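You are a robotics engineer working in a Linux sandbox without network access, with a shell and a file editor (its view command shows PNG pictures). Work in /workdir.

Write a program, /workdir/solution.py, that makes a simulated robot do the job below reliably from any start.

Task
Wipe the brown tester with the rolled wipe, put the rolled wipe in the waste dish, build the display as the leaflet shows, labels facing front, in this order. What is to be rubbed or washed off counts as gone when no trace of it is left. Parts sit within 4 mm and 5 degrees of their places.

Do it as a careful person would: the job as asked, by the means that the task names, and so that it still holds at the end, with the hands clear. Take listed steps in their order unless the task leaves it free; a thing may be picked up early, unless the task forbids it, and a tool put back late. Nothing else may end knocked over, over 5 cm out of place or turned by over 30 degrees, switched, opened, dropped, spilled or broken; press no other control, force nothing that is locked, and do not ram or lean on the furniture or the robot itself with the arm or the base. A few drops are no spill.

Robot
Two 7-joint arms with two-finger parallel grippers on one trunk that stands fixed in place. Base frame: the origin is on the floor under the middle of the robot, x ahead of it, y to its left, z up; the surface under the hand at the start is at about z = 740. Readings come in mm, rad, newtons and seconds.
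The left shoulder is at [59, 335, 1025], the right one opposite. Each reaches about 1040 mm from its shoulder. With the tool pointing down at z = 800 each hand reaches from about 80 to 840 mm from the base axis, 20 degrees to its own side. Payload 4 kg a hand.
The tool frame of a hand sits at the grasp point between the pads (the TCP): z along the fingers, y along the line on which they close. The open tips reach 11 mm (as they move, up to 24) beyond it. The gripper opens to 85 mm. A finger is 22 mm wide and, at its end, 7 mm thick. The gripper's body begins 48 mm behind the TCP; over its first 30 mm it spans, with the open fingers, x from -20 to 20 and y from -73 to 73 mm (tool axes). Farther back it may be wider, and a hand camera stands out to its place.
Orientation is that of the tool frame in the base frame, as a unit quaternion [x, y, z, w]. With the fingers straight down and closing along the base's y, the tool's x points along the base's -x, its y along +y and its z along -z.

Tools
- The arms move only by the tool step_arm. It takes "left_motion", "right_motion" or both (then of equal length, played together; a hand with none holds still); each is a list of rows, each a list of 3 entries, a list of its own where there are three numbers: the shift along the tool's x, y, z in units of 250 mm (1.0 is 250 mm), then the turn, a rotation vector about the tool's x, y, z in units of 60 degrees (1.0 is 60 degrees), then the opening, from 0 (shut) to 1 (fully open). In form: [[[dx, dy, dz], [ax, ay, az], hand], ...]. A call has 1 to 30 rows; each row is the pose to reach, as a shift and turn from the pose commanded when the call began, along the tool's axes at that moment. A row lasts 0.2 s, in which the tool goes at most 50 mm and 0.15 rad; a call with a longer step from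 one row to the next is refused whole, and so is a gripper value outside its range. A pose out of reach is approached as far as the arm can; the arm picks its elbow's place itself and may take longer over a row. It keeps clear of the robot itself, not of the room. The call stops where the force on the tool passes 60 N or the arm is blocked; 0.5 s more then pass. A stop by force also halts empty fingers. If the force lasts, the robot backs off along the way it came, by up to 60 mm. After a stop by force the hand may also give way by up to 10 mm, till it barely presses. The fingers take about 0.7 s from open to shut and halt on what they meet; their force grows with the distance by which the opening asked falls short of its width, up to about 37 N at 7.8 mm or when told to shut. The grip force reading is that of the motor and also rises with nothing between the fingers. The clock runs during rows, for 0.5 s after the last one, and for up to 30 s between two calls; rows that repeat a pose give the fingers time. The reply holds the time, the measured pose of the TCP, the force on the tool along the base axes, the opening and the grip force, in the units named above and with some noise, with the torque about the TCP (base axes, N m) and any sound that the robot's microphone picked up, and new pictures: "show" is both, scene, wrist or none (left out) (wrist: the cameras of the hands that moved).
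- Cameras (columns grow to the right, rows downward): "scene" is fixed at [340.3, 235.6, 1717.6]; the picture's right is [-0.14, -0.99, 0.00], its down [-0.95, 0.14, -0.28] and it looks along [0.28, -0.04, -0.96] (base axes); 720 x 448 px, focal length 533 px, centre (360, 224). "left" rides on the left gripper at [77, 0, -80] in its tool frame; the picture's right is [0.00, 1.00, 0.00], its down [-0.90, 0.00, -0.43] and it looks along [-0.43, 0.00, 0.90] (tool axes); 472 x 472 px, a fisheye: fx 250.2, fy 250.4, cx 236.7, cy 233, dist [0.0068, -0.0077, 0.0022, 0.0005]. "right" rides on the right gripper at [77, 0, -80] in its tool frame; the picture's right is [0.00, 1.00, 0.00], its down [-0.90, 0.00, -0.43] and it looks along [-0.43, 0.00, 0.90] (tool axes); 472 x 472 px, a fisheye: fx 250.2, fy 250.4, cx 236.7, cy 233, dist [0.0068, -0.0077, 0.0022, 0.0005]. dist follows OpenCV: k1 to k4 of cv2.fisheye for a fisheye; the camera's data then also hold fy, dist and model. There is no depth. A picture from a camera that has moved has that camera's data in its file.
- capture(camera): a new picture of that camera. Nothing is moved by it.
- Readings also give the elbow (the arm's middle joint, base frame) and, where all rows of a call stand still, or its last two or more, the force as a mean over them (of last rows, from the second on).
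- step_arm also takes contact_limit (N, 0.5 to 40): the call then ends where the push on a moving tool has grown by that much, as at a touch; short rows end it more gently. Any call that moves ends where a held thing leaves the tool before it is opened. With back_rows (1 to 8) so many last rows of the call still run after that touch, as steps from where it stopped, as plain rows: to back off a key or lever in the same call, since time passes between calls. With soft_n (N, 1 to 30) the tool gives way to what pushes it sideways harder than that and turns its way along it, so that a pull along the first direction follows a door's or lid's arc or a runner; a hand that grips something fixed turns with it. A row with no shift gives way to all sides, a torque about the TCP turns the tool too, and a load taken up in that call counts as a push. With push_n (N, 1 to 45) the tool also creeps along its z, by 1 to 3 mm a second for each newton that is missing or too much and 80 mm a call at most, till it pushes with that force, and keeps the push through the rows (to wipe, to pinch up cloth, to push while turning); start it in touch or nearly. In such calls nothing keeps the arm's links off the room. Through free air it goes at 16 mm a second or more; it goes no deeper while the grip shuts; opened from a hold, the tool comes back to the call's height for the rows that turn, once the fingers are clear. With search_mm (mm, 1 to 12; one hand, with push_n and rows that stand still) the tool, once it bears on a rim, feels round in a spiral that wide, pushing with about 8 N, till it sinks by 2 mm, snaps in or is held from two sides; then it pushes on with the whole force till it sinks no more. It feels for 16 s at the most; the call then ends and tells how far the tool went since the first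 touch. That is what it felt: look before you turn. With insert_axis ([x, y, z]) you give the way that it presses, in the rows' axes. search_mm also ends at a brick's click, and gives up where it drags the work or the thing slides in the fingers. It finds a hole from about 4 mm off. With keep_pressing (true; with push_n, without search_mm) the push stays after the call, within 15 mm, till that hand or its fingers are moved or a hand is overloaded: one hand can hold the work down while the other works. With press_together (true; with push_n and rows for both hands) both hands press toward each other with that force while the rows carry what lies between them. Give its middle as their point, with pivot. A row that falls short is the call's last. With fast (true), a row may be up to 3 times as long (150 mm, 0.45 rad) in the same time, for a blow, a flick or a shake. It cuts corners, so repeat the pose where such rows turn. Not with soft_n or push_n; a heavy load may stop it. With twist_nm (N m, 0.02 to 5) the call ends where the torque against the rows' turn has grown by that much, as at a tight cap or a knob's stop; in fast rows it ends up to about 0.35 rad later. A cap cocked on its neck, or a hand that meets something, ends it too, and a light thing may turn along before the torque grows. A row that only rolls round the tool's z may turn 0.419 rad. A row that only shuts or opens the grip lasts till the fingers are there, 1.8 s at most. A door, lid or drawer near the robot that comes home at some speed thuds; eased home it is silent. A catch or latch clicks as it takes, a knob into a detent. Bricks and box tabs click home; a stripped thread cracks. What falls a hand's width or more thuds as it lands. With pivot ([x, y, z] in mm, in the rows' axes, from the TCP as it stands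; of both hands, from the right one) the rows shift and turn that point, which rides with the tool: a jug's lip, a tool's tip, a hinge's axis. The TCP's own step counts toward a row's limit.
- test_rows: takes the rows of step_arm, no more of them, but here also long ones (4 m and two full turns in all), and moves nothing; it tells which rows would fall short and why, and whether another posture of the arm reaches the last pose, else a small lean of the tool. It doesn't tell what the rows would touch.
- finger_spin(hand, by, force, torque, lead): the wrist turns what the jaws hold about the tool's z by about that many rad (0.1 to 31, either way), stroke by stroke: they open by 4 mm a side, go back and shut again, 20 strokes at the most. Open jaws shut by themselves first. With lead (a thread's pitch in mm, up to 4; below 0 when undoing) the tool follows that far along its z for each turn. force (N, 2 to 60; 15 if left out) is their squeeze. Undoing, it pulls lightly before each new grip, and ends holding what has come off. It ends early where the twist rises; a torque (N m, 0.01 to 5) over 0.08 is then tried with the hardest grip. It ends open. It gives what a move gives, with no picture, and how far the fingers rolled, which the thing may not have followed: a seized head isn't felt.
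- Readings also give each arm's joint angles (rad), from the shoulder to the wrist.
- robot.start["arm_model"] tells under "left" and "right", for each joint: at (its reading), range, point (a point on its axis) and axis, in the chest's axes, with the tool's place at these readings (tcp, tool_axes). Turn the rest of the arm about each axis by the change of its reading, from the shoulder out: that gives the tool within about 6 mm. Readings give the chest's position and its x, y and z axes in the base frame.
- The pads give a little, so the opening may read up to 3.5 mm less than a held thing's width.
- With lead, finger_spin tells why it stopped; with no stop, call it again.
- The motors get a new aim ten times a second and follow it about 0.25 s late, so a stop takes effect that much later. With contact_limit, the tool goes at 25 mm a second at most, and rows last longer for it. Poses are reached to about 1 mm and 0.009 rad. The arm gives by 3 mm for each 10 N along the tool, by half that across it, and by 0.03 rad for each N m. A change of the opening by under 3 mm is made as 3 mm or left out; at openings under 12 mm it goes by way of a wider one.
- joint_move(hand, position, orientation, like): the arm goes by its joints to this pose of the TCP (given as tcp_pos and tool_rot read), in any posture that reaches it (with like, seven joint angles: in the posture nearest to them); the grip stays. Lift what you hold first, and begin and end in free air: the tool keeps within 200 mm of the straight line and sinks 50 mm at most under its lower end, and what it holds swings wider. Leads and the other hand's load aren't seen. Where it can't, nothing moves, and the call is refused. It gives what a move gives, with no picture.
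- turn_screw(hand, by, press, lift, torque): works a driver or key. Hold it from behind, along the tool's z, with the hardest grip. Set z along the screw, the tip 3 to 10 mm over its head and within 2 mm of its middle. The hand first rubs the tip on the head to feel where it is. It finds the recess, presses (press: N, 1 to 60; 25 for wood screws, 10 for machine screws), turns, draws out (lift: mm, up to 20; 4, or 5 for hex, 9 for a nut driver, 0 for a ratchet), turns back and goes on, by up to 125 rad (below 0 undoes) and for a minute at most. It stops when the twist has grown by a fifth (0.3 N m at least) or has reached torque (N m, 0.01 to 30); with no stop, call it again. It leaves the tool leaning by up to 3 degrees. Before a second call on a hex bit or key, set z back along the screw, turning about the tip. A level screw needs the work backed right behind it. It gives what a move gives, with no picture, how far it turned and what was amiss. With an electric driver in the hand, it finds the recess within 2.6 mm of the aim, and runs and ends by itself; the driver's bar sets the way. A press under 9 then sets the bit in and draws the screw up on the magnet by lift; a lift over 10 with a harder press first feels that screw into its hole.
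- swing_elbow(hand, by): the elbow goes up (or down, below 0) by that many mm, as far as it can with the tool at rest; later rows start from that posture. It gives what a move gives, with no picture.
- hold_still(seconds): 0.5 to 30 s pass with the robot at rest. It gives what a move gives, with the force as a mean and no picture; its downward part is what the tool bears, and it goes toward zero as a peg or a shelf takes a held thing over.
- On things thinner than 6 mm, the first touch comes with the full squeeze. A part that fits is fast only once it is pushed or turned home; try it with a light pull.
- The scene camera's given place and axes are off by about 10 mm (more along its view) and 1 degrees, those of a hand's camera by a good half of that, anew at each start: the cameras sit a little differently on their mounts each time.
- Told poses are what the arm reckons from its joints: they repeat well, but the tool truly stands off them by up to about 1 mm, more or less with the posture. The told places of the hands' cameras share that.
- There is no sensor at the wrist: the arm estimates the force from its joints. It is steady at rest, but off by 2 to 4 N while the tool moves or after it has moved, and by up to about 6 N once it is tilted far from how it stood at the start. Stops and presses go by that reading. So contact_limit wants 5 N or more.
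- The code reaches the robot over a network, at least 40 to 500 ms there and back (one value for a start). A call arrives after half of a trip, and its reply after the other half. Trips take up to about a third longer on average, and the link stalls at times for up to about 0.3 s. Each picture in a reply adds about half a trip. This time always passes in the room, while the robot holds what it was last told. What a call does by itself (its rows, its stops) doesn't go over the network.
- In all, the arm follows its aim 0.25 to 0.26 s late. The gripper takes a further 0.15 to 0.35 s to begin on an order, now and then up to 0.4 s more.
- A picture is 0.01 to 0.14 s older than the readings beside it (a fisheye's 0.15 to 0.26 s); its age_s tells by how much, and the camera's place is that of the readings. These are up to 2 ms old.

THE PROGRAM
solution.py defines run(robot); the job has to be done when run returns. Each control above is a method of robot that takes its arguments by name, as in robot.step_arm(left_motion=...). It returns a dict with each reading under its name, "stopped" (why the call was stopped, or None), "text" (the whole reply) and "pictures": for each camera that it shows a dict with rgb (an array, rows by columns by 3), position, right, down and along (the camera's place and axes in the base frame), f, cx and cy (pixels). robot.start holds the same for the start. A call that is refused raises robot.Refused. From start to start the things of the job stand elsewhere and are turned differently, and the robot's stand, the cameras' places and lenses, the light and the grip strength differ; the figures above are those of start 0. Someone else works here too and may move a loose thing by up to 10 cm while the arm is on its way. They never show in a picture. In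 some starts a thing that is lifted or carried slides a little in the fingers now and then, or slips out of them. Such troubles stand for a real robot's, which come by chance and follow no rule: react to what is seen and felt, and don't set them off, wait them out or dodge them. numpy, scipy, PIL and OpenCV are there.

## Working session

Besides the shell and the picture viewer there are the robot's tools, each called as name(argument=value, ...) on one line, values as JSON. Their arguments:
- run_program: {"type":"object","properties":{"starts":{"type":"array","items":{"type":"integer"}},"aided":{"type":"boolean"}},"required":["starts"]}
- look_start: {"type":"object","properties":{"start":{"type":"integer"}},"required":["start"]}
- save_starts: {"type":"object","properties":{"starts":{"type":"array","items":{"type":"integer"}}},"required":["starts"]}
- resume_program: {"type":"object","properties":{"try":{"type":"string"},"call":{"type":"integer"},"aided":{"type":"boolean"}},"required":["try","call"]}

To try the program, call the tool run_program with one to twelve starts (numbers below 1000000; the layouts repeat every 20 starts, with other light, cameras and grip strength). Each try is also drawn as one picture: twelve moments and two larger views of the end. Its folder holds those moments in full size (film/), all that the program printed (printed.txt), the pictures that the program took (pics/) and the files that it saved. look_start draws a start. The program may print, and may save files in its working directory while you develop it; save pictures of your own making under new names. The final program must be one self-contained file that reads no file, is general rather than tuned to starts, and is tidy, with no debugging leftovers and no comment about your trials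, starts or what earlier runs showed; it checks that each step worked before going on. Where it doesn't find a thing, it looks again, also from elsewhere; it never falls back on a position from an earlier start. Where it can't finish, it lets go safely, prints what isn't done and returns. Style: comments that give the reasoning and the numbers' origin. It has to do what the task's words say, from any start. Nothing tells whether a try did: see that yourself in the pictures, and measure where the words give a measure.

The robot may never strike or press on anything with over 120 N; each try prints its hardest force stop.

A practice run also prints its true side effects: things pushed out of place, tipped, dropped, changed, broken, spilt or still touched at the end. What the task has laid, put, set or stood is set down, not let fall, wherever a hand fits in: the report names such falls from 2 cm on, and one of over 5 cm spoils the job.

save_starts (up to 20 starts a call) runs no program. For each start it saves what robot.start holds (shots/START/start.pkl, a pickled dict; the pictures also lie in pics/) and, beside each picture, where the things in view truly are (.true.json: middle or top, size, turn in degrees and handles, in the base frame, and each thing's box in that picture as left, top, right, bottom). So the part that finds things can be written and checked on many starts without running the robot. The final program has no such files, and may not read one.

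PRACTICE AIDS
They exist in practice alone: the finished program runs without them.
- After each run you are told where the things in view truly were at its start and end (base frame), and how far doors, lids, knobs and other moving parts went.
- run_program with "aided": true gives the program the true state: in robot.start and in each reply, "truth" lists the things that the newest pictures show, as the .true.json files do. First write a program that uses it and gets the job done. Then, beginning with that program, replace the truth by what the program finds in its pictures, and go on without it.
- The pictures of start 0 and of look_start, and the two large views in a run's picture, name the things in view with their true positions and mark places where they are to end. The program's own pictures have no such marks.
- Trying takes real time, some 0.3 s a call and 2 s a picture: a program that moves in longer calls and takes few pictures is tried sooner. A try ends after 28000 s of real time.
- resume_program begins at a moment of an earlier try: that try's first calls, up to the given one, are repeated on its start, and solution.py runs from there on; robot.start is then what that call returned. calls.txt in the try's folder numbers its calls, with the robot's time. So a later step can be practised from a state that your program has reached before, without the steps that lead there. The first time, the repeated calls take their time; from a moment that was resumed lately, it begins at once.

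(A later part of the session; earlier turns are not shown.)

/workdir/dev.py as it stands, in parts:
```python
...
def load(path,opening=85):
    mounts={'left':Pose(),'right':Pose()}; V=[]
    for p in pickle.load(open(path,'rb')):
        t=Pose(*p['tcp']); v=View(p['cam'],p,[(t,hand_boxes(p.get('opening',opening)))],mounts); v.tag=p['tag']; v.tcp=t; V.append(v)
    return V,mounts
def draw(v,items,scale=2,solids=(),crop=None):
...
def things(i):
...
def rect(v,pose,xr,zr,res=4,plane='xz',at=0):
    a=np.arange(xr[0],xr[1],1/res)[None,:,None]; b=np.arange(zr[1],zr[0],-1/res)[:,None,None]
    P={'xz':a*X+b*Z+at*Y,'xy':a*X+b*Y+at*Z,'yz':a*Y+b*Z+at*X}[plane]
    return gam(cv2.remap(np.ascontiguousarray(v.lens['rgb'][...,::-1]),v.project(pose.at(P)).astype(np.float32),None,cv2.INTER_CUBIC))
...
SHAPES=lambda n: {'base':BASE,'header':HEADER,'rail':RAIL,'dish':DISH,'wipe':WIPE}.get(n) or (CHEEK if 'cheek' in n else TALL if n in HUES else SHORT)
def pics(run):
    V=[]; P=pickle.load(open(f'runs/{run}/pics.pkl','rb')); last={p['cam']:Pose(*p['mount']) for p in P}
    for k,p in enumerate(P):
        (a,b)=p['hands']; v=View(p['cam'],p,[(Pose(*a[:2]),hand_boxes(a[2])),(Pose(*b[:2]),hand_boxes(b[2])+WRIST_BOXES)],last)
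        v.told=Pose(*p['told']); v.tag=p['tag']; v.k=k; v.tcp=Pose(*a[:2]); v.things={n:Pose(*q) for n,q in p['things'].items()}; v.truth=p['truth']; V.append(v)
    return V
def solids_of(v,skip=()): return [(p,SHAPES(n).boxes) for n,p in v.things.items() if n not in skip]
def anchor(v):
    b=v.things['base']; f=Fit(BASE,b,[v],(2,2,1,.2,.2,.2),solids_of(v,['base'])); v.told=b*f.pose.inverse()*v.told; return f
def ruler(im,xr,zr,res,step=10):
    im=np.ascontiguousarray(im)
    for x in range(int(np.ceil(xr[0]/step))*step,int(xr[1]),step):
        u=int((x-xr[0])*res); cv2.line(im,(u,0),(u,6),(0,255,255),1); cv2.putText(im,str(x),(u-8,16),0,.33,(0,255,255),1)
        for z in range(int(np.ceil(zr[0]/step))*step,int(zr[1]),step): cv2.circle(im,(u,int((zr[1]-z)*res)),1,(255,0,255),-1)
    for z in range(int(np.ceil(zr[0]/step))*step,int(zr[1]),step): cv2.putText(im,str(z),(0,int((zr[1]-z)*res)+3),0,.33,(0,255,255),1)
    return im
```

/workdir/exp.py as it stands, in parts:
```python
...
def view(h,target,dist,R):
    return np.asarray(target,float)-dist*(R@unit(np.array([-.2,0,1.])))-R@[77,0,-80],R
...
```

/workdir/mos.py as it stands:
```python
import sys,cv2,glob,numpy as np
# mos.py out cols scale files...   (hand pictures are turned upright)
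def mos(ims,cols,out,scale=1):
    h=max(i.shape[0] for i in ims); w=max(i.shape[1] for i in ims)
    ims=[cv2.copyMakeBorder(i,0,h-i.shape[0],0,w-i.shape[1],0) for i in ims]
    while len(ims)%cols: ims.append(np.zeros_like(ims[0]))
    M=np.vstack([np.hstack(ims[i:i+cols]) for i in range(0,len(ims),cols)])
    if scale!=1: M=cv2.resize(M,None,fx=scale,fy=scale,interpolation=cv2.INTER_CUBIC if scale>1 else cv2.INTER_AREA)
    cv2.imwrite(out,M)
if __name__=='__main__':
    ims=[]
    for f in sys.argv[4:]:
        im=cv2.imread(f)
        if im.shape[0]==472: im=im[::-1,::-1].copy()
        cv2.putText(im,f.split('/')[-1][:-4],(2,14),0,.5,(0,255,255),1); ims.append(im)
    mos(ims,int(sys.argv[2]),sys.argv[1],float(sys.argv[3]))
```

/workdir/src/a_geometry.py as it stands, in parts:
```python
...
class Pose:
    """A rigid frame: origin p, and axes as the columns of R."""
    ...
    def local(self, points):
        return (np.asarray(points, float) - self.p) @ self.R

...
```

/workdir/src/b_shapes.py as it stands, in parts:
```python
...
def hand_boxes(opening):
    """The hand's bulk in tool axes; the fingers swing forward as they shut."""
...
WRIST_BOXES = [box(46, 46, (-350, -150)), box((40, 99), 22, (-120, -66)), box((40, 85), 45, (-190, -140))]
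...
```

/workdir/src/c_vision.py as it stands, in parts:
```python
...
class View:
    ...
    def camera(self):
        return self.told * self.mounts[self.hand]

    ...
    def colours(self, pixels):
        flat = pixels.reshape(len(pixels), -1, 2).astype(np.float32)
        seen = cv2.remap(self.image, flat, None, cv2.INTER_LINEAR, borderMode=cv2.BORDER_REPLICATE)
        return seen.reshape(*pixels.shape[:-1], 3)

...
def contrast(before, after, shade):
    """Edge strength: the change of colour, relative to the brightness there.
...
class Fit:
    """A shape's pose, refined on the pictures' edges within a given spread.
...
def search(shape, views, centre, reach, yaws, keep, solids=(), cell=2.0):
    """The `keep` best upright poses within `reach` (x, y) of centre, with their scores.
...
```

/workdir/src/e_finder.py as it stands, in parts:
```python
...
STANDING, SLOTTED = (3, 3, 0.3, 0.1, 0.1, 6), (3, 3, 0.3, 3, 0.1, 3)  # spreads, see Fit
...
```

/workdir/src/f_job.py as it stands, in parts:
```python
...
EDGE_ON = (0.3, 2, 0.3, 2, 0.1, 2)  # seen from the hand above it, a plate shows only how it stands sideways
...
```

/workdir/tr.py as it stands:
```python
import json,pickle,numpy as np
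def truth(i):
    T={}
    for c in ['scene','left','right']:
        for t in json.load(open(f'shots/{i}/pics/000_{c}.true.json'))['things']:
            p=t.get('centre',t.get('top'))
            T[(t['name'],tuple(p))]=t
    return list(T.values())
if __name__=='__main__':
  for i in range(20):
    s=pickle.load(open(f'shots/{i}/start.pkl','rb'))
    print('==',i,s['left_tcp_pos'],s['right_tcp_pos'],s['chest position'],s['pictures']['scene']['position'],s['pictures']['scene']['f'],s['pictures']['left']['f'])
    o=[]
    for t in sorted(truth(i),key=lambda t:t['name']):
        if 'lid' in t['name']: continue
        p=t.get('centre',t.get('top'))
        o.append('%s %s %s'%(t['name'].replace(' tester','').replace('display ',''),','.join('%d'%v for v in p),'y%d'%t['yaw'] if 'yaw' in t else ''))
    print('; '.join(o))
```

```bash
cd /workdir; cat > lg.sh <<'E'
#!/bin/bash
# lg.sh run : the main events of a log
grep -E "PLAN|GAUGE|INSPECT|EXC|TRUTH|contact_limit|REFUSED|FIND_AGAIN|READ_LABEL|refit|stopped|END|reach|click|thud" /workdir/runs/$1/log.txt | sed -E "s/stopped in row ([0-9]+) .*as was asked.*/touch\1/; s/\{'contact_limit': ([0-9]+)\}/cl\1/; s/ +/ /g; s/^ ?[0-9.]+ //" | cut -c1-${2:-170}
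E
chmod +x lg.sh; ./lg.sh 019_start2 | head -110; tail -22 runs/019_start5/log.txt | head -8 | cut -c1-330
```

```text
#40 PLAN first cheek left tilt 12 width 6 -> (623.4 -88.1 749.3 y-0.0 t0.0)
#42 FIT pick/refit CHEEK [18] sup 0.63 n 188 (688.3 422.9 748.0 y-75.9 t0.1) d [-0.1 -0.4 -0. -0.4 -0. -0.5]
#44 FIT pick/refit CHEEK [19] sup 0.60 n 188 (688.2 423.3 748.2 y-75.8 t0.1) d [-0.4 -0. 0.2 0.1 -0.1 0.1]
#54 FIT gauge/refit CHEEK [20, 21] sup 0.65 n 240 (621.3 -87.4 773.5 y-0.6 t0.1) d [-0.7 -0.1 0.6 -0.1 0.1 -0.1]
#54 GAUGE slide [ 0.4 -0. 0.7 0.1 0.1 -0.1]
#58 place/move cl8 L5 [649.9 -87.9 859.2] o5.9 F[-0.7 0.1 1.2] touch5
#63 FIT inspect/refit CHEEK [22, 23] sup 0.64 n 330 (623.7 -88.1 749.5 y-0.1 t0.1) d [-0.1 0.3 0.5 0.3 0. -0.1]
#63 INSPECT first cheek [0.4 0.1] off [ 0.3 -0.1 0.2 -0. 0.1 -0.1]
#63 PLAN second cheek left tilt 0 width 6 -> (623.5 127.9 749.3 y-0.0 t0.0)
#66 FIT pick/refit CHEEK [24] sup 0.45 n 188 (664.5 324.0 747.8 y-75.8 t0.2) d [-0. 0.5 -0. 0.2 -0. -0.3]
#68 FIT pick/refit CHEEK [25] sup 0.51 n 162 (664.0 324.0 747.9 y-75.4 t0.1) d [-0.1 -0.5 0.1 -0.2 -0. 0.4]
#76 FIT gauge/refit CHEEK [26, 27] sup 0.63 n 215 (622.8 128.0 773.7 y-0.2 t0.4) d [-0.9 0. 0.2 0. 0. -0.1]
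#76 GAUGE slide [ 0.8 -0.1 0.1 -0. 0. -0.1]
#79 place/move cl8 L5 [652.8 127.7 860.2] o5.9 F[-0.5 1.3 1.4] touch5
#84 FIT inspect/refit CHEEK [28, 29] sup 0.64 n 330 (624.0 127.9 749.3 y-0.0 t0.0) d [ 0.3 0.1 -0.1 -0. -0.1 0.1]
#84 INSPECT second cheek [0.5 0. ] off [ 0.5 -0.1 0. 0. 0. -0. ]
#84 PLAN header left tilt 12 width 4 -> (675.4 19.9 837.0 y-90.0 t0.0)
#87 FIT pick/refit HEADER [30] sup 0.75 n 82 (747.6 391.4 747.7 y-75.5 t3.3) d [-0. -0.1 -0. -0. -0. 0. ]
#89 FIT pick/refit HEADER [31] sup 0.83 n 69 (747.6 391.4 747.7 y-75.4 t3.3) d [-0. -0. -0. 0. 0. 0.]
#92 TRUTH header card [745.0, 392.0, 805.0] -75.0 -> [743.0, 392.0, 828.0] -75.0 tilt 3
#93 TRUTH header card [743.0, 392.0, 828.0] -75.0 -> [676.0, 21.0, 945.0] -90.0 tilt 0
#97 FIT gauge/refit HEADER [32, 33] sup 0.91 n 158 (675.3 20.5 886.5 y-90.1 t0.6) d [-0.6 -0.5 0.8 0.3 -0.1 -0.1]
#97 GAUGE slide [ 0.7 -1.1 1. -0.3 -0.1 -0.2]
#98 TRUTH header card [676.0, 21.0, 944.0] -90.0 -> [677.0, 20.0, 936.0] -90.0 tilt 0
#99 place/move cl8 L8 [677.7 21.2 951.6] o3.9 F[ 0.9 0.1 -0.1] touch7
#99 TRUTH header card [677.0, 20.0, 936.0] -90.0 -> [678.0, 19.0, 901.0] -90.0 tilt 2
#100 TRUTH header card [678.0, 19.0, 901.0] -90.0 -> [676.0, 20.0, 934.0] -90.0 tilt 0
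#103 place/move cl8 L8 [677.9 21.1 947.1] o3.9 F[ 0.8 -0.4 1.5] touch8
#103 TRUTH header card [678.0, 20.0, 936.0] -90.0 -> [678.0, 20.0, 896.0] -90.0 tilt 0
#108 FIT inspect/refit HEADER [34, 35] sup 0.81 n 187 (677.3 19.7 838.8 y-90.1 t0.2) d [ 0.6 -0.2 -0.3 -0.2 -0.4 -0. ]
#108 INSPECT header [2.4 0.2] off [ 0.2 1.9 1.8 0.2 0. -0.1]
#108 PLAN rail left tilt 0 width 4 -> (571.4 19.9 762.0 y-90.0 t0.0)
#112 FIT pick/refit RAIL [36] sup 0.60 n 73 (607.6 355.5 747.4 y-75.5 t0.5) d [ 0. -0.2 0. -0.8 -0. 0.1]
#113 TRUTH waste dish [564.0, 314.0, 762.0] -75.0 -> [561.0, 313.0, 762.0] -74.0 tilt 0
#114 FIT pick/refit RAIL [37] sup 0.51 n 54 (607.4 355.5 747.4 y-75.5 t0.0) d [ 0. -0.2 0. -0.5 -0. 0.1]
#119 TRUTH front rail [607.0, 356.0, 764.0] -75.0 -> [608.0, 356.0, 786.0] -75.0 tilt 0
#120 TRUTH front rail [608.0, 356.0, 786.0] -75.0 -> [572.0, 20.0, 822.0] -90.0 tilt 0
#125 FIT gauge/refit RAIL [38, 39] sup 0.82 n 104 (570.4 19.3 806.0 y-90.1 t0.3) d [ 0.3 -0.9 0.1 0.1 0. -0.1]
#125 GAUGE slide [-0.4 -1. 0.1 -0.1 0. -0.1]
#126 TRUTH front rail [572.0, 20.0, 822.0] -90.0 -> [573.0, 21.0, 815.0] -90.0 tilt 0
#129 place/move cl8 L7 [573.7 20.8 804.5] o3.9 F[-0.2 0.7 2.1] touch6
#129 TRUTH front rail [573.0, 21.0, 815.0] -90.0 -> [574.0, 21.0, 782.0] -90.0 tilt 0
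#134 FIT inspect/refit RAIL [40, 41] sup 0.66 n 139 (571.8 19.7 764.7 y-90.2 t0.1) d [ 0.7 -0.9 -0.9 0. 0.2 -0.1]
#134 INSPECT rail [2.7 0.2] off [ 0.3 0.4 2.7 -0. 0.1 -0.1]
#138 FIT settle_label/refit TALL [42] sup 0.83 n 160 (762.5 -355.5 748.0 y-153.3 t0.1) d [-0.1 -0.8 -0. 0. 0. 2.3]
#138 READ_LABEL pink 0.94 yaw -153
#138 PLAN pink right tilt 12 width 29 -> (647.5 83.9 781.0 y-90.0 t0.0)
#141 FIT pick/refit TALL [43] sup 0.55 n 157 (762.4 -356.1 747.9 y-151.5 t0.0) d [ 0.5 0.5 -0.1 -0. -0. 1.8]
#143 FIT pick/refit TALL [44] sup 0.43 n 174 (761.9 -355.9 747.9 y-152.5 t0.1) d [ 0.3 -0.5 0. 0. 0. -1. ]
#144 EXC in pick Moved the pink is not where it was
#150 FIT find_again/refit TALL [45, 46, 47] sup 0.72 n 490 (762.8 -356.2 747.7 y-154.7 t0.1) d [-0.3 0.3 -0.2 -0.1 0.1 -3.2]
#150 FIND_AGAIN pink(762.8 -356.2 747.7 y-154.7 t0.1)
#150 PLAN pink right tilt 12 width 29 -> (647.5 83.9 781.0 y-90.0 t0.0)
#152 FIT pick/refit TALL [48] sup 0.53 n 158 (762.6 -356.2 747.6 y-151.8 t0.1) d [ 0.1 -0.1 -0. -0. -0. 2.9]
#154 FIT pick/refit TALL [49] sup 0.42 n 172 (761.9 -355.3 747.6 y-151.9 t0.1) d [ 0.2 -1.1 -0. 0. 0. -0.1]
#155 EXC in pick Moved the pink is not where it was
#161 FIT find_again/refit TALL [50, 51, 52] sup 0.70 n 490 (762.8 -356.2 747.7 y-154.5 t0.2) d [-0.2 0.1 0.1 -0. 0. -2.7]
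#161 FIND_AGAIN pink(762.8 -356.2 747.7 y-154.5 t0.2)
#161 PLAN pink right tilt 12 width 29 -> (647.5 83.9 781.0 y-90.0 t0.0)
#163 FIT pick/refit TALL [53] sup 0.57 n 158 (762.4 -356.0 747.6 y-151.9 t0.2) d [ 0.3 -0.4 -0.1 -0. -0. 2.6]
#165 FIT pick/refit TALL [54] sup 0.46 n 172 (762.0 -355.3 747.7 y-151.7 t0.1) d [ 0.1 -0.7 0.1 0. 0. 0.2]
#170 TRUTH pink tester [765.0, -357.0, 816.0] -154.0 -> [764.0, -357.0, 838.0] -154.0 tilt 0
#171 TRUTH pink tester [764.0, -357.0, 838.0] -154.0 -> [588.0, 85.0, 1045.0] -92.0 tilt 2
#172 TRUTH pink tester [588.0, 85.0, 1045.0] -92.0 -> [649.0, 83.0, 867.0] -92.0 tilt 0
#173 FIT gauge/refit TALL [55] sup 0.70 n 70 (645.1 83.7 800.6 y-90.0 t0.9) d [ 0.2 -1.3 1.1 -0.9 -0.1 -0. ]
#173 GAUGE slide [-1. -0. 0.9 0.1 0.9 -0. ]
#174 TRUTH pink tester [649.0, 83.0, 867.0] -92.0 -> [649.0, 82.0, 858.0] -92.0 tilt 1
#176 TRUTH pink tester [649.0, 82.0, 858.0] -92.0 -> [650.0, 85.0, 858.0] -92.0 tilt 1
#177 place/move cl8 R4 [645.6 83.6 922.3] o29.6 F[-1.2 -1. 7.9] 
#177 TRUTH pink tester [650.0, 85.0, 858.0] -92.0 -> [651.0, 83.0, 847.0] -92.0 tilt 0
#180 FIT inspect/refit TALL [56] sup 0.64 n 100 (650.4 83.6 780.7 y-89.8 t0.8) d [0.5 0.1 1. 0.2 0.1 0.3]
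#180 INSPECT pink [1.8 0.9] off [ 0.4 2.9 -0.3 0.8 0.2 0.2]
#183 FIT settle_label/refit TALL [57] sup 0.75 n 160 (748.3 -172.6 748.0 y-73.5 t0.1) d [-1. -2.3 -0.2 0. -0. 3.9]
#183 READ_LABEL teal 0.99 yaw -74
#183 PLAN teal right tilt 12 width 29 -> (647.4 19.9 781.0 y-90.0 t0.0)
#186 FIT pick/refit TALL [58] sup 0.62 n 157 (750.9 -173.4 748.1 y-73.7 t0.1) d [ 1.5 2.3 0.1 0. -0. -0.2]
#188 FIT pick/refit TALL [59] sup 0.63 n 173 (750.9 -173.5 748.6 y-74.9 t0.1) d [ 0.1 -0. 0.5 0. -0.1 -1.2]
#193 TRUTH teal tester [753.0, -173.0, 816.0] -76.0 -> [753.0, -173.0, 838.0] -76.0 tilt 0
#194 TRUTH teal tester [753.0, -173.0, 838.0] -76.0 -> [622.0, 21.0, 902.0] -92.0 tilt 1
#195 TRUTH teal tester [622.0, 21.0, 902.0] -92.0 -> [651.0, 20.0, 866.0] -92.0 tilt 1
#196 FIT gauge/refit TALL [60] sup 0.73 n 62 (648.5 20.1 800.4 y-90.2 t0.7) d [ 0.2 -0.1 2.6 -0.8 0.2 -0. ]
#196 GAUGE slide [-2.4 -0.6 2.2 -0.1 0.8 -0.1]
#197 TRUTH teal tester [651.0, 20.0, 866.0] -92.0 -> [650.0, 21.0, 856.0] -92.0 tilt 1
#200 place/move cl8 R4 [644.3 20.4 922.4] o29.6 F[-1.4 0.8 1.7] touch4
#200 TRUTH teal tester [649.0, 21.0, 855.0] -92.0 -> [650.0, 20.0, 847.0] -92.0 tilt 0
#203 FIT inspect/refit TALL [61] sup 0.64 n 103 (650.1 19.9 780.2 y-89.2 t1.1) d [ 0.7 0.5 -1.2 0.7 -0.3 1.1]
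#203 INSPECT teal [1.2 1.4] off [ 0.1 2.7 -0.8 1.1 -0. 0.8]
#206 FIT settle_label/refit TALL [62] sup 0.74 n 160 (730.3 -257.5 747.8 y-90.1 t0.0) d [-1. -2.4 -0.5 0. 0. -5.1]
#206 READ_LABEL orange 0.96 yaw -90
#206 PLAN orange right tilt 12 width 29 -> (647.4 -44.1 781.0 y-90.0 t0.0)
#209 FIT pick/refit TALL [63] sup 0.58 n 158 (733.1 -258.7 747.9 y-84.8 t0.0) d [ 1.1 2.8 0.1 0. -0. 5.2]
#211 FIT pick/refit TALL [64] sup 0.57 n 174 (732.5 -258.2 748.1 y-83.8 t0.0) d [-0.5 -0.5 0.2 0. -0. 1. ]
#216 TRUTH orange tester [735.0, -258.0, 816.0] -84.0 -> [736.0, -258.0, 837.0] -84.0 tilt 0
#217 TRUTH orange tester [736.0, -258.0, 837.0] -84.0 -> [651.0, -44.0, 865.0] -90.0 tilt 0
#218 FIT gauge/refit TALL [65] sup 0.64 n 64 (649.6 -44.0 798.4 y-90.2 t0.2) d [0.4 1.4 0.2 0.2 0. 0. ]
#218 GAUGE slide [-1.1 -0.5 0. -0. -0.2 -0. ]
#219 TRUTH orange tester [651.0, -44.0, 865.0] -90.0 -> [650.0, -43.0, 857.0] -90.0 tilt 0
#222 place/move cl8 R4 [644.5 -44.4 923.3] o29.6 F[-1.2 -0.1 1.6] touch4
#222 TRUTH orange tester [648.0, -43.0, 857.0] -90.0 -> [649.0, -45.0, 847.0] -89.0 tilt 0
#225 FIT inspect/refit TALL [66] sup 0.70 n 104 (649.5 -46.4 781.0 y-89.5 t1.3) d [1. 1.3 1.3 1.2 0.1 0.2]
#225 INSPECT orange [2.1 1.4] off [ 2.3 2.1 0. 1.3 -0.2 0.5]
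#228 FIT settle_label/refit SHORT [67] sup 0.79 n 125 (609.9 -180.9 748.1 y-96.1 t0.0) d [-0.3 -1.1 -0.1 0. 0. 0.4]
#228 READ_LABEL brown 1.00 yaw -96
#228 PLAN brown right tilt 0 width 53 -> (599.5 64.9 756.0 y-90.0 t0.0)
#230 FIT pick/refit SHORT [68] sup 0.39 n 146 (611.4 -181.2 748.2 y-100.5 t0.0) d [ 0.2 1.6 0.1 -0. 0. -4.4]
#231 EXC in pick Moved the brown is not where it was
#237 FIT find_again/refit SHORT [69, 70, 71] sup 0.58 n 425 (611.0 -180.8 747.8 y-97.3 t0.0) d [-0.2 1.1 -0.3 -0. 0. -1.2]
#237 FIND_AGAIN brown(611.0 -180.8 747.8 y-97.3 t0.0)
#237 PLAN brown right tilt 0 width 53 -> (599.5 64.9 756.0 y-90.0 t0.0)
#239 FIT pick/refit SHORT [72] sup 0.39 n 143 (612.1 -182.0 747.8 y-101.0 t0.0) d [ 1. 1.2 0. -0. 0. -3.7]
    ~~~~~~~~~~^^^^^
  File "solution.py", line 1200, in _g
    try: r = f(self, *a, **k)
             ~^^^^^^^^^^^^^^^
  File "solution.py", line 1085, in gauge
    views = [self.side_view(arm, thing)] if isinstance(thing.shape, Plate) else []
             ~~~~~~~~~~~~~~^^^^^^^^^^^^
  File "solution.py", line 1079, in side_view
```

View /workdir/runs/019_start2/film.png

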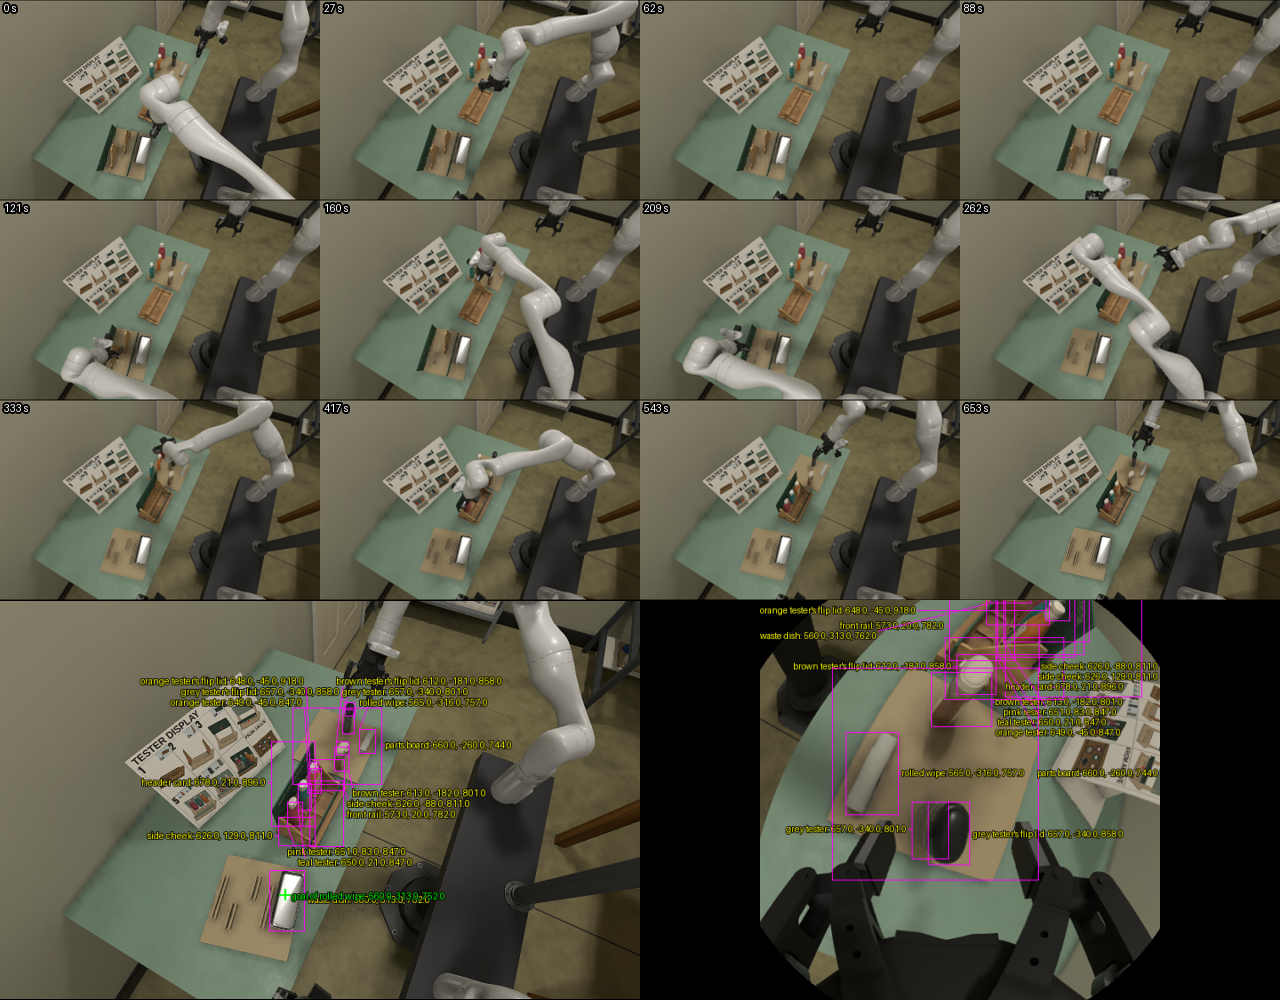

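```bash
cd /workdir; grep -B7 -m1 "EXC" runs/019_start5/log.txt | cut -c1-420; grep -h -A0 "dish" shots/2/pics/000_*.true.json | head -0; python3 - <<'E'
from tr import truth
for t in truth(2):
    if 'dish' in t['name'] or 'brown' in t['name'] or 'teal' in t['name']: print({k:v for k,v in t.items() if k!='box'})
E
cat > t17.py <<'E'
from dev import *
V=pics('019_start2')
mos([draw(V[k],[(SHAPES(n),V[k].things[n])],2,solids_of(V[k],[n]),crop=210) for k,n in ((43,'pink'),(44,'pink'),(55,'pink'),(56,'pink'),(68,'brown'),(37,'rail'))],3,'v/a.png')
E
python3 t17.py
```

```text
 198.8 #71   pic 25 left
 198.8 #71   FIT pick/refit CHEEK [25] sup 0.57 n 114 (633.2 460.9 748.1 y-92.5 t0.3) d [-0.   1.4  0.   0.1 -0.  -1.3]
 200.3 #72   settle/move   L2 [631.4 432.9 858.8] o16.0 F[ 0.  -0.5 -1.9] 
 201.7 #73   pick/set_opening   L1 [631.1 432.9 858.7] o5.9 F[-0.8 -0.9 -2.4] 
 203.4 #74   pick/move   L4 [631.8 432.2 881.2] o5.9 F[-0.4 -0.9 -0.9] 
 207.7 #75   place/travel   L17 [654.7 326.4 884.1] o5.9 F[-1.8 -0.7  1. ] 
 215.1 #76   look/travel   R30 [ 616.4  152.3 1009.4] o85.1 F[0.9 1.2 2.1] right hand out of reach, approached as far as the arm can: row 29 (row 29: joint 1 at its end (1 is at the sho
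 215.1 #76 EXC in gauge Trouble the right arm fell short of its aim
{'name': 'brown tester', 'centre': [613.0, -182.0, 801.0], 'size': [59.0, 34.0, 105.0], 'yaw': -95.0, 'tilt': 0, 'foot_top_z': [748.0, 853.0]}
{'name': 'display dish', 'top': [564.0, 314.0, 752.0], 'size': [154.0, 64.0], 'yaw': -75.0}
{'name': 'teal tester', 'centre': [753.0, -173.0, 816.0], 'size': [51.0, 33.0, 135.0], 'yaw': -76.0, 'tilt': 0, 'foot_top_z': [748.0, 883.0]}
{'name': "brown tester's flip lid", 'centre': [612.0, -181.0, 858.0], 'handles': [[595.0, -180.0, 852.0]], 'moves': 'turns', 'axis': [0.1, 1.0, 0.0], 'pivot': [629.0, -183.0, 850.0], 'now': -0.0, 'shut_open': [0.0, 150.0]}
{'name': 'waste dish', 'centre': [564.0, 314.0, 762.0], 'size': [160.0, 70.0, 28.0], 'yaw': -75.0, 'tilt': 0, 'foot_top_z': [748.0, 776.0]}
{'name': "teal tester's flip lid", 'centre': [752.0, -173.0, 887.0], 'handles': [[741.0, -175.0, 882.0]], 'moves': 'turns', 'axis': [-0.23, 0.97, 0.0], 'pivot': [763.0, -170.0, 881.0], 'now': -0.0, 'shut_open': [0.0, 150.0]}
```

View /workdir/v/a.png

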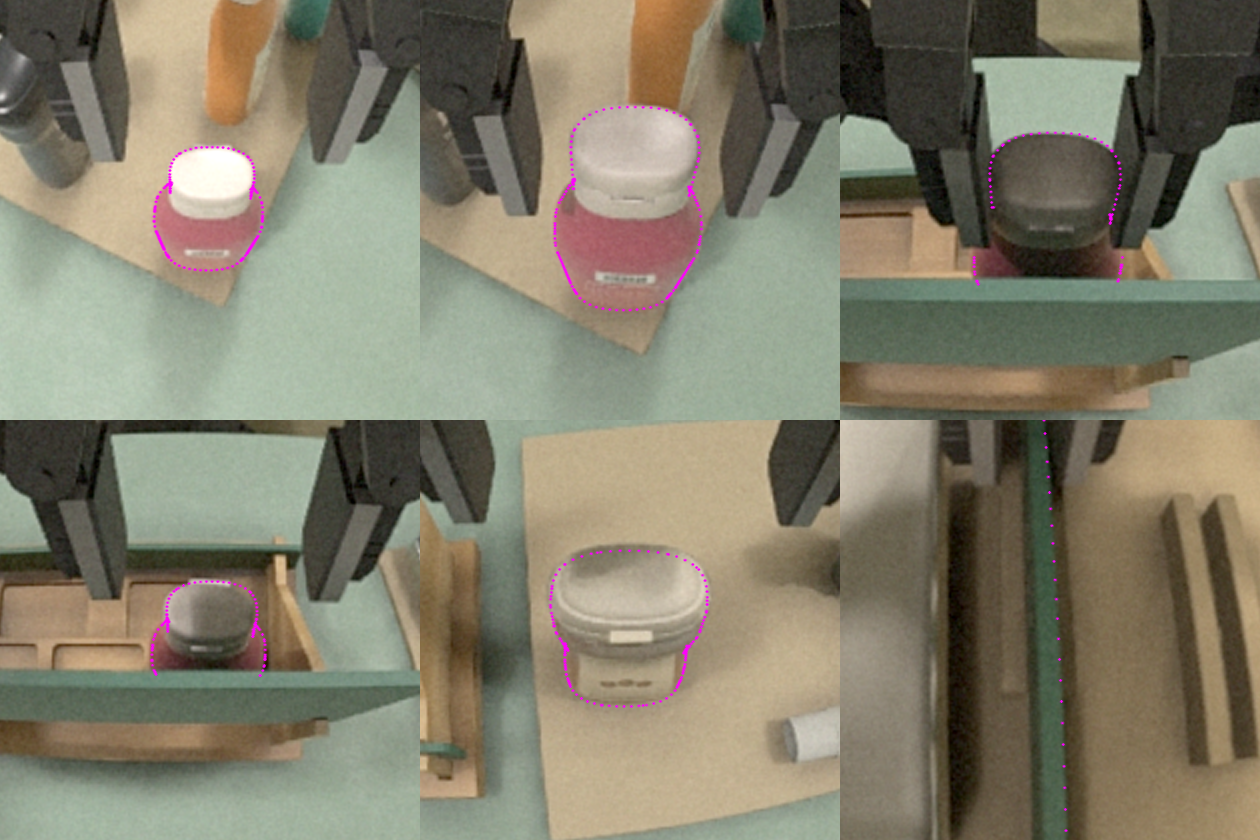

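```bash
cd /workdir; cat > t18.py <<'E'
from dev import *
import dev
rng=np.random.default_rng(0)
items=[]
for run in sys.argv[1:]:
    V=pics(run); name={}
    for l in open(f'runs/{run}/log.txt'):
        m=re.search(r'PLAN (first cheek|second cheek|\w+)',l)
        if m: cur=m.group(1)
        m=re.search(r'FIT pick/refit (\w+) \[(\d+)\]',l)
        if m and name.setdefault(cur,0)<2: name[cur]+=1; items.append((V[int(m.group(2))],cur))
def make(width,thr):
    def edge_offsets(view, pixels, normals, shade, window):
        steps = np.arange(-2 * window - 3, 2 * window + 3.1, 0.5)
        along = normals[:, ::-1] * (1, -1)
        grid = (pixels[:, None, None] + steps[:, None, None] * normals[:, None, None] + np.array([-1.5, 0, 1.5])[:, None] * along[:, None, None])
        line = view.colours(grid).mean(2); k=width
        size, strength = contrast(line[:, :-2*k], line[:, 2*k:], shade)
        left, middle, right = size[:, :-2], size[:, 1:-1], size[:, 2:]
        place = steps[k+1:-k-1] + 0.25 * (right - left) / np.maximum(2 * middle - left - right, 1e-3)
        credit = strength[:, 1:-1] ** 2 / (strength[:, 1:-1] ** 2 + thr ** 2)
        credit *= (middle >= left) & (middle > right)
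        best = (credit * np.exp(-0.5 * np.minimum(place / window, 9) ** 2)).argmax(1)
        rows = np.arange(len(best))
        return place[rows, best], credit[rows, best]
    return edge_offsets
for width,thr in ((1,.05),(2,.05),(2,.07),(3,.07),(3,.1)):
    dev.edge_offsets=make(width,thr); rng=np.random.default_rng(0); R={}
    for v,n in items:
        sh=SHAPES(n); sp=EDGE_ON if isinstance(sh,Plate) else STANDING; so=solids_of(v,[n]); p=v.things[n]; key=type(sh).__name__
        R.setdefault(key,[[],[]])[0].append(Fit(sh,p,[v],sp,so).support)
        for k in range(8):
            a=rng.uniform(0,6.3); d=rng.uniform(18,90)*np.array([np.cos(a),np.sin(a),0]) if key=='Oval' else p.R[:,1]*rng.uniform(14,30)*rng.choice([-1,1])
            f=Fit(sh,p+d,[v],sp,so)
            if f.count>30: R[key][1].append(f.support)
    print(width,thr,*['%s true %s false %s'%(k,np.percentile(a,[0,20,50]),np.percentile(b,[50,90,100])) for k,(a,b) in R.items()])
E
python3 t18.py 018_start1 019_start2 019_start5; python3 -c "
import pickle;s=pickle.load(open('shots/5/start.pkl','rb'));m=s['arm_model']['right'];print([j['range'] for j in (m['joints'] if 'joints' in m else m)])"
```

```text
1 0.05 Plate true [0.45 0.56 0.61] false [0.16 0.3  0.58] Oval true [0.39 0.41 0.56] false [0.12 0.24 0.29]
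2 0.05 Plate true [0.54 0.65 0.73] false [0.21 0.35 0.63] Oval true [0.53 0.56 0.69] false [0.2  0.3  0.39]
2 0.07 Plate true [0.53 0.6  0.67] false [0.17 0.31 0.61] Oval true [0.44 0.47 0.62] false [0.16 0.25 0.32]
3 0.07 Plate true [0.54 0.65 0.7 ] false [0.2  0.33 0.61] Oval true [0.49 0.53 0.66] false [0.18 0.29 0.36]
3 0.1 Plate true [0.49 0.58 0.64] false [0.16 0.29 0.58] Oval true [0.39 0.43 0.59] false [0.14 0.25 0.29]Traceback (most recent call last):
  File "<string>", line 2, in <module>
    import pickle;s=pickle.load(open('shots/5/start.pkl','rb'));m=s['arm_model']['right'];print([j['range'] for j in (m['joints'] if 'joints' in m else m)])
                                                                                                 ~^^^^^^^^^
TypeError: string indices must be integers, not 'str'
```

```bash
cd /workdir; grep -E "#11[0-9] " runs/019_start2/log.txt | cut -c1-200; cat > t19.py <<'E'
from dev import *
V=pics('019_start2'); v=V[32]; print(v.tag, v.lens['hands'][1][2])
t=Pose(*v.lens['hands'][1][:2]); o=[]
for k in (32,38,40):
    v=V[k]; anchor(v); t=Pose(*v.lens['hands'][1][:2]); o.append(draw(v,[],1.3))
for k in (37,):
    v=V[k]; o.append(draw(v,[],1.3))
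mos(o,2,'v/a.png')
E
python3 t19.py
```

```text
 268.1 #110   park/travel   R26 [ 401.2 -481.8 1017.7] o85.0 F[-0.3  0.7  1.7] 
 273.5 #111   pick/travel   L23 [605.9 355.9 846.8] o14.0 F[ 0.5  1.  -0.2] 
 274.5 #112   pic 36 left
 274.5 #112   FIT pick/refit RAIL [36] sup 0.60 n 73 (607.6 355.5 747.4 y-75.5 t0.5) d [ 0.  -0.2  0.  -0.8 -0.   0.1]
 276.2 #113   pick/move   L4 [606.5 355.7 786.5] o14.0 F[1.  0.9 0.6] 
 276.2 #113     TRUTH waste dish [564.0, 314.0, 762.0] -75.0 -> [561.0, 313.0, 762.0] -74.0 tilt 0
 277.2 #114   pic 37 left
 277.2 #114   FIT pick/refit RAIL [37] sup 0.51 n 54 (607.4 355.5 747.4 y-75.5 t0.0) d [ 0.  -0.2  0.  -0.5 -0.   0.1]
 278.5 #115   settle/move   L2 [606.9 355.6 786.9] o14.0 F[0.8 0.9 0.9] 
 279.7 #116   settle/move   L2 [607.6 356.3 786.8] o14.0 F[ 1.   0.2 -0.4] 
 280.8 #117   settle/move   L2 [607.  355.5 786.1] o14.0 F[-0.2  0.6  0.3] 
 282.2 #118   pick/set_opening   L1 [607.2 355.7 786.6] o3.9 F[0.5 1.2 0. ] 
 283.8 #119   pick/move   L4 [607.7 355.4 808.6] o3.9 F[ 0.7  1.  -1.8] 
 283.8 #119     TRUTH front rail [607.0, 356.0, 764.0] -75.0 -> [608.0, 356.0, 786.0] -75.0 tilt 0
build/install/place/gauge/side_view/look 3.9
```

View /workdir/v/a.png

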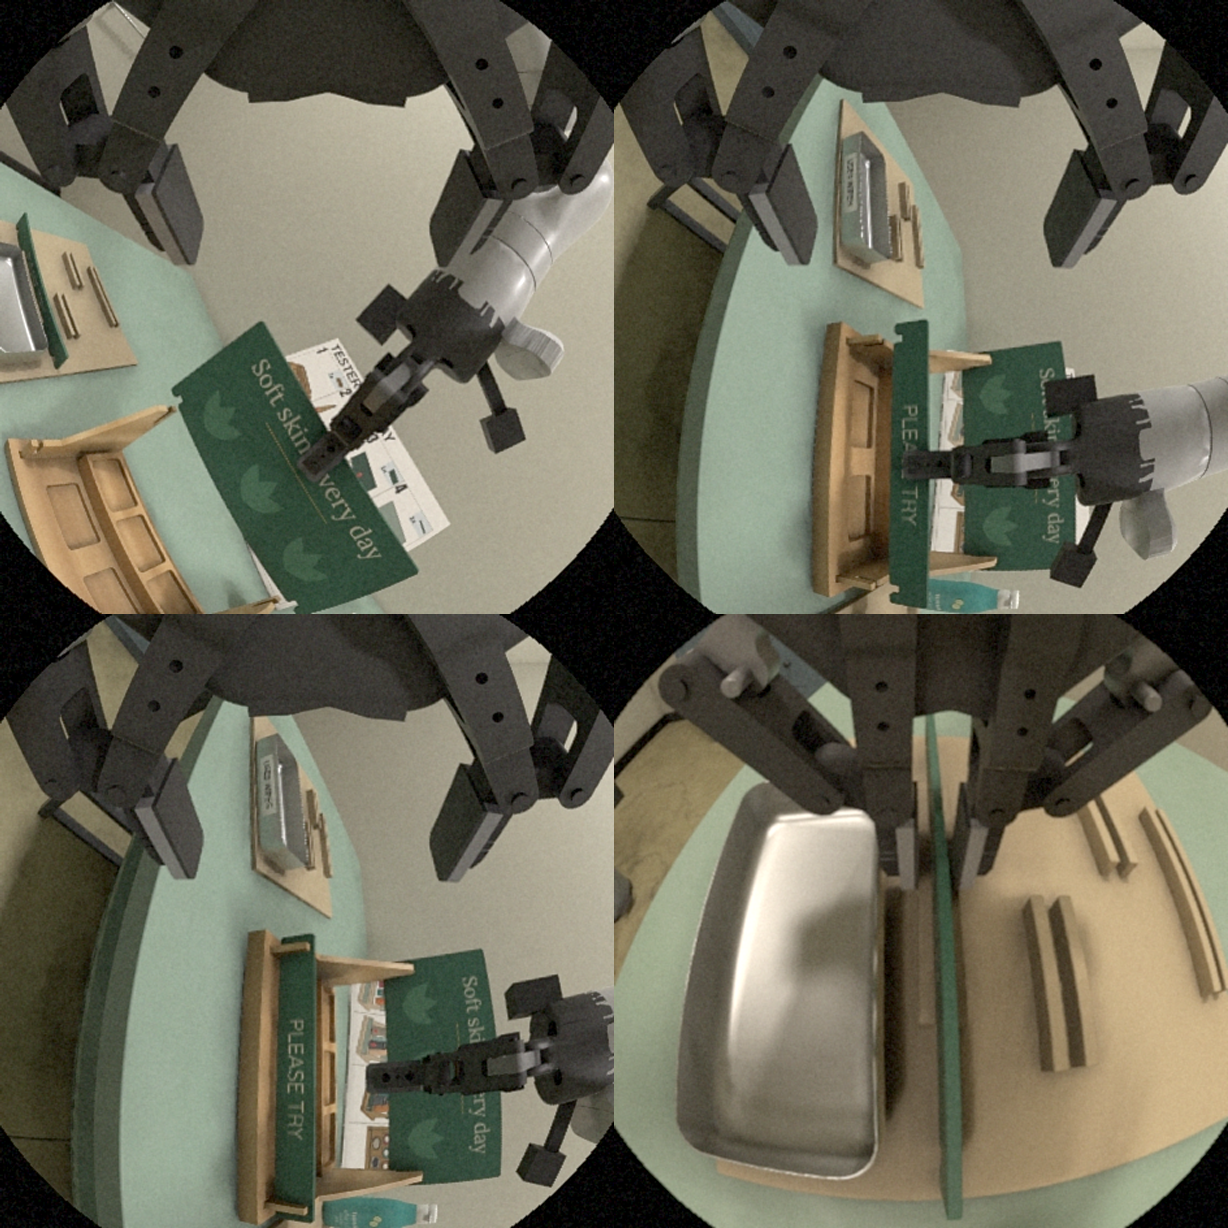

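```bash
cd /workdir; cat > t19.py <<'E'
from dev import *
V=pics('019_start2'); o=[]
for k in (38,32):
    v=V[k]; anchor(v); t=Pose(*v.lens['hands'][1][:2]); xr,zr=(-110,125),(-240,35); res=2.6
    im=np.ascontiguousarray(rect(v,t,xr,zr,res,'xz',0))
    for lo,hi in hand_boxes(4)+WRIST_BOXES: cv2.rectangle(im,(int((lo[0]-xr[0])*res),int((zr[1]-lo[2])*res)),(int((hi[0]-xr[0])*res),int((zr[1]-hi[2])*res)),(255,0,255),1)
    o.append(ruler(im,xr,zr,res,20)); print(t.local(v.camera.p))
mos(o,2,'v/a.png')
E
python3 t19.py
```

```text
[ -4.63 242.05 -82.03]
[ 12.87 240.52 -75.21]
```

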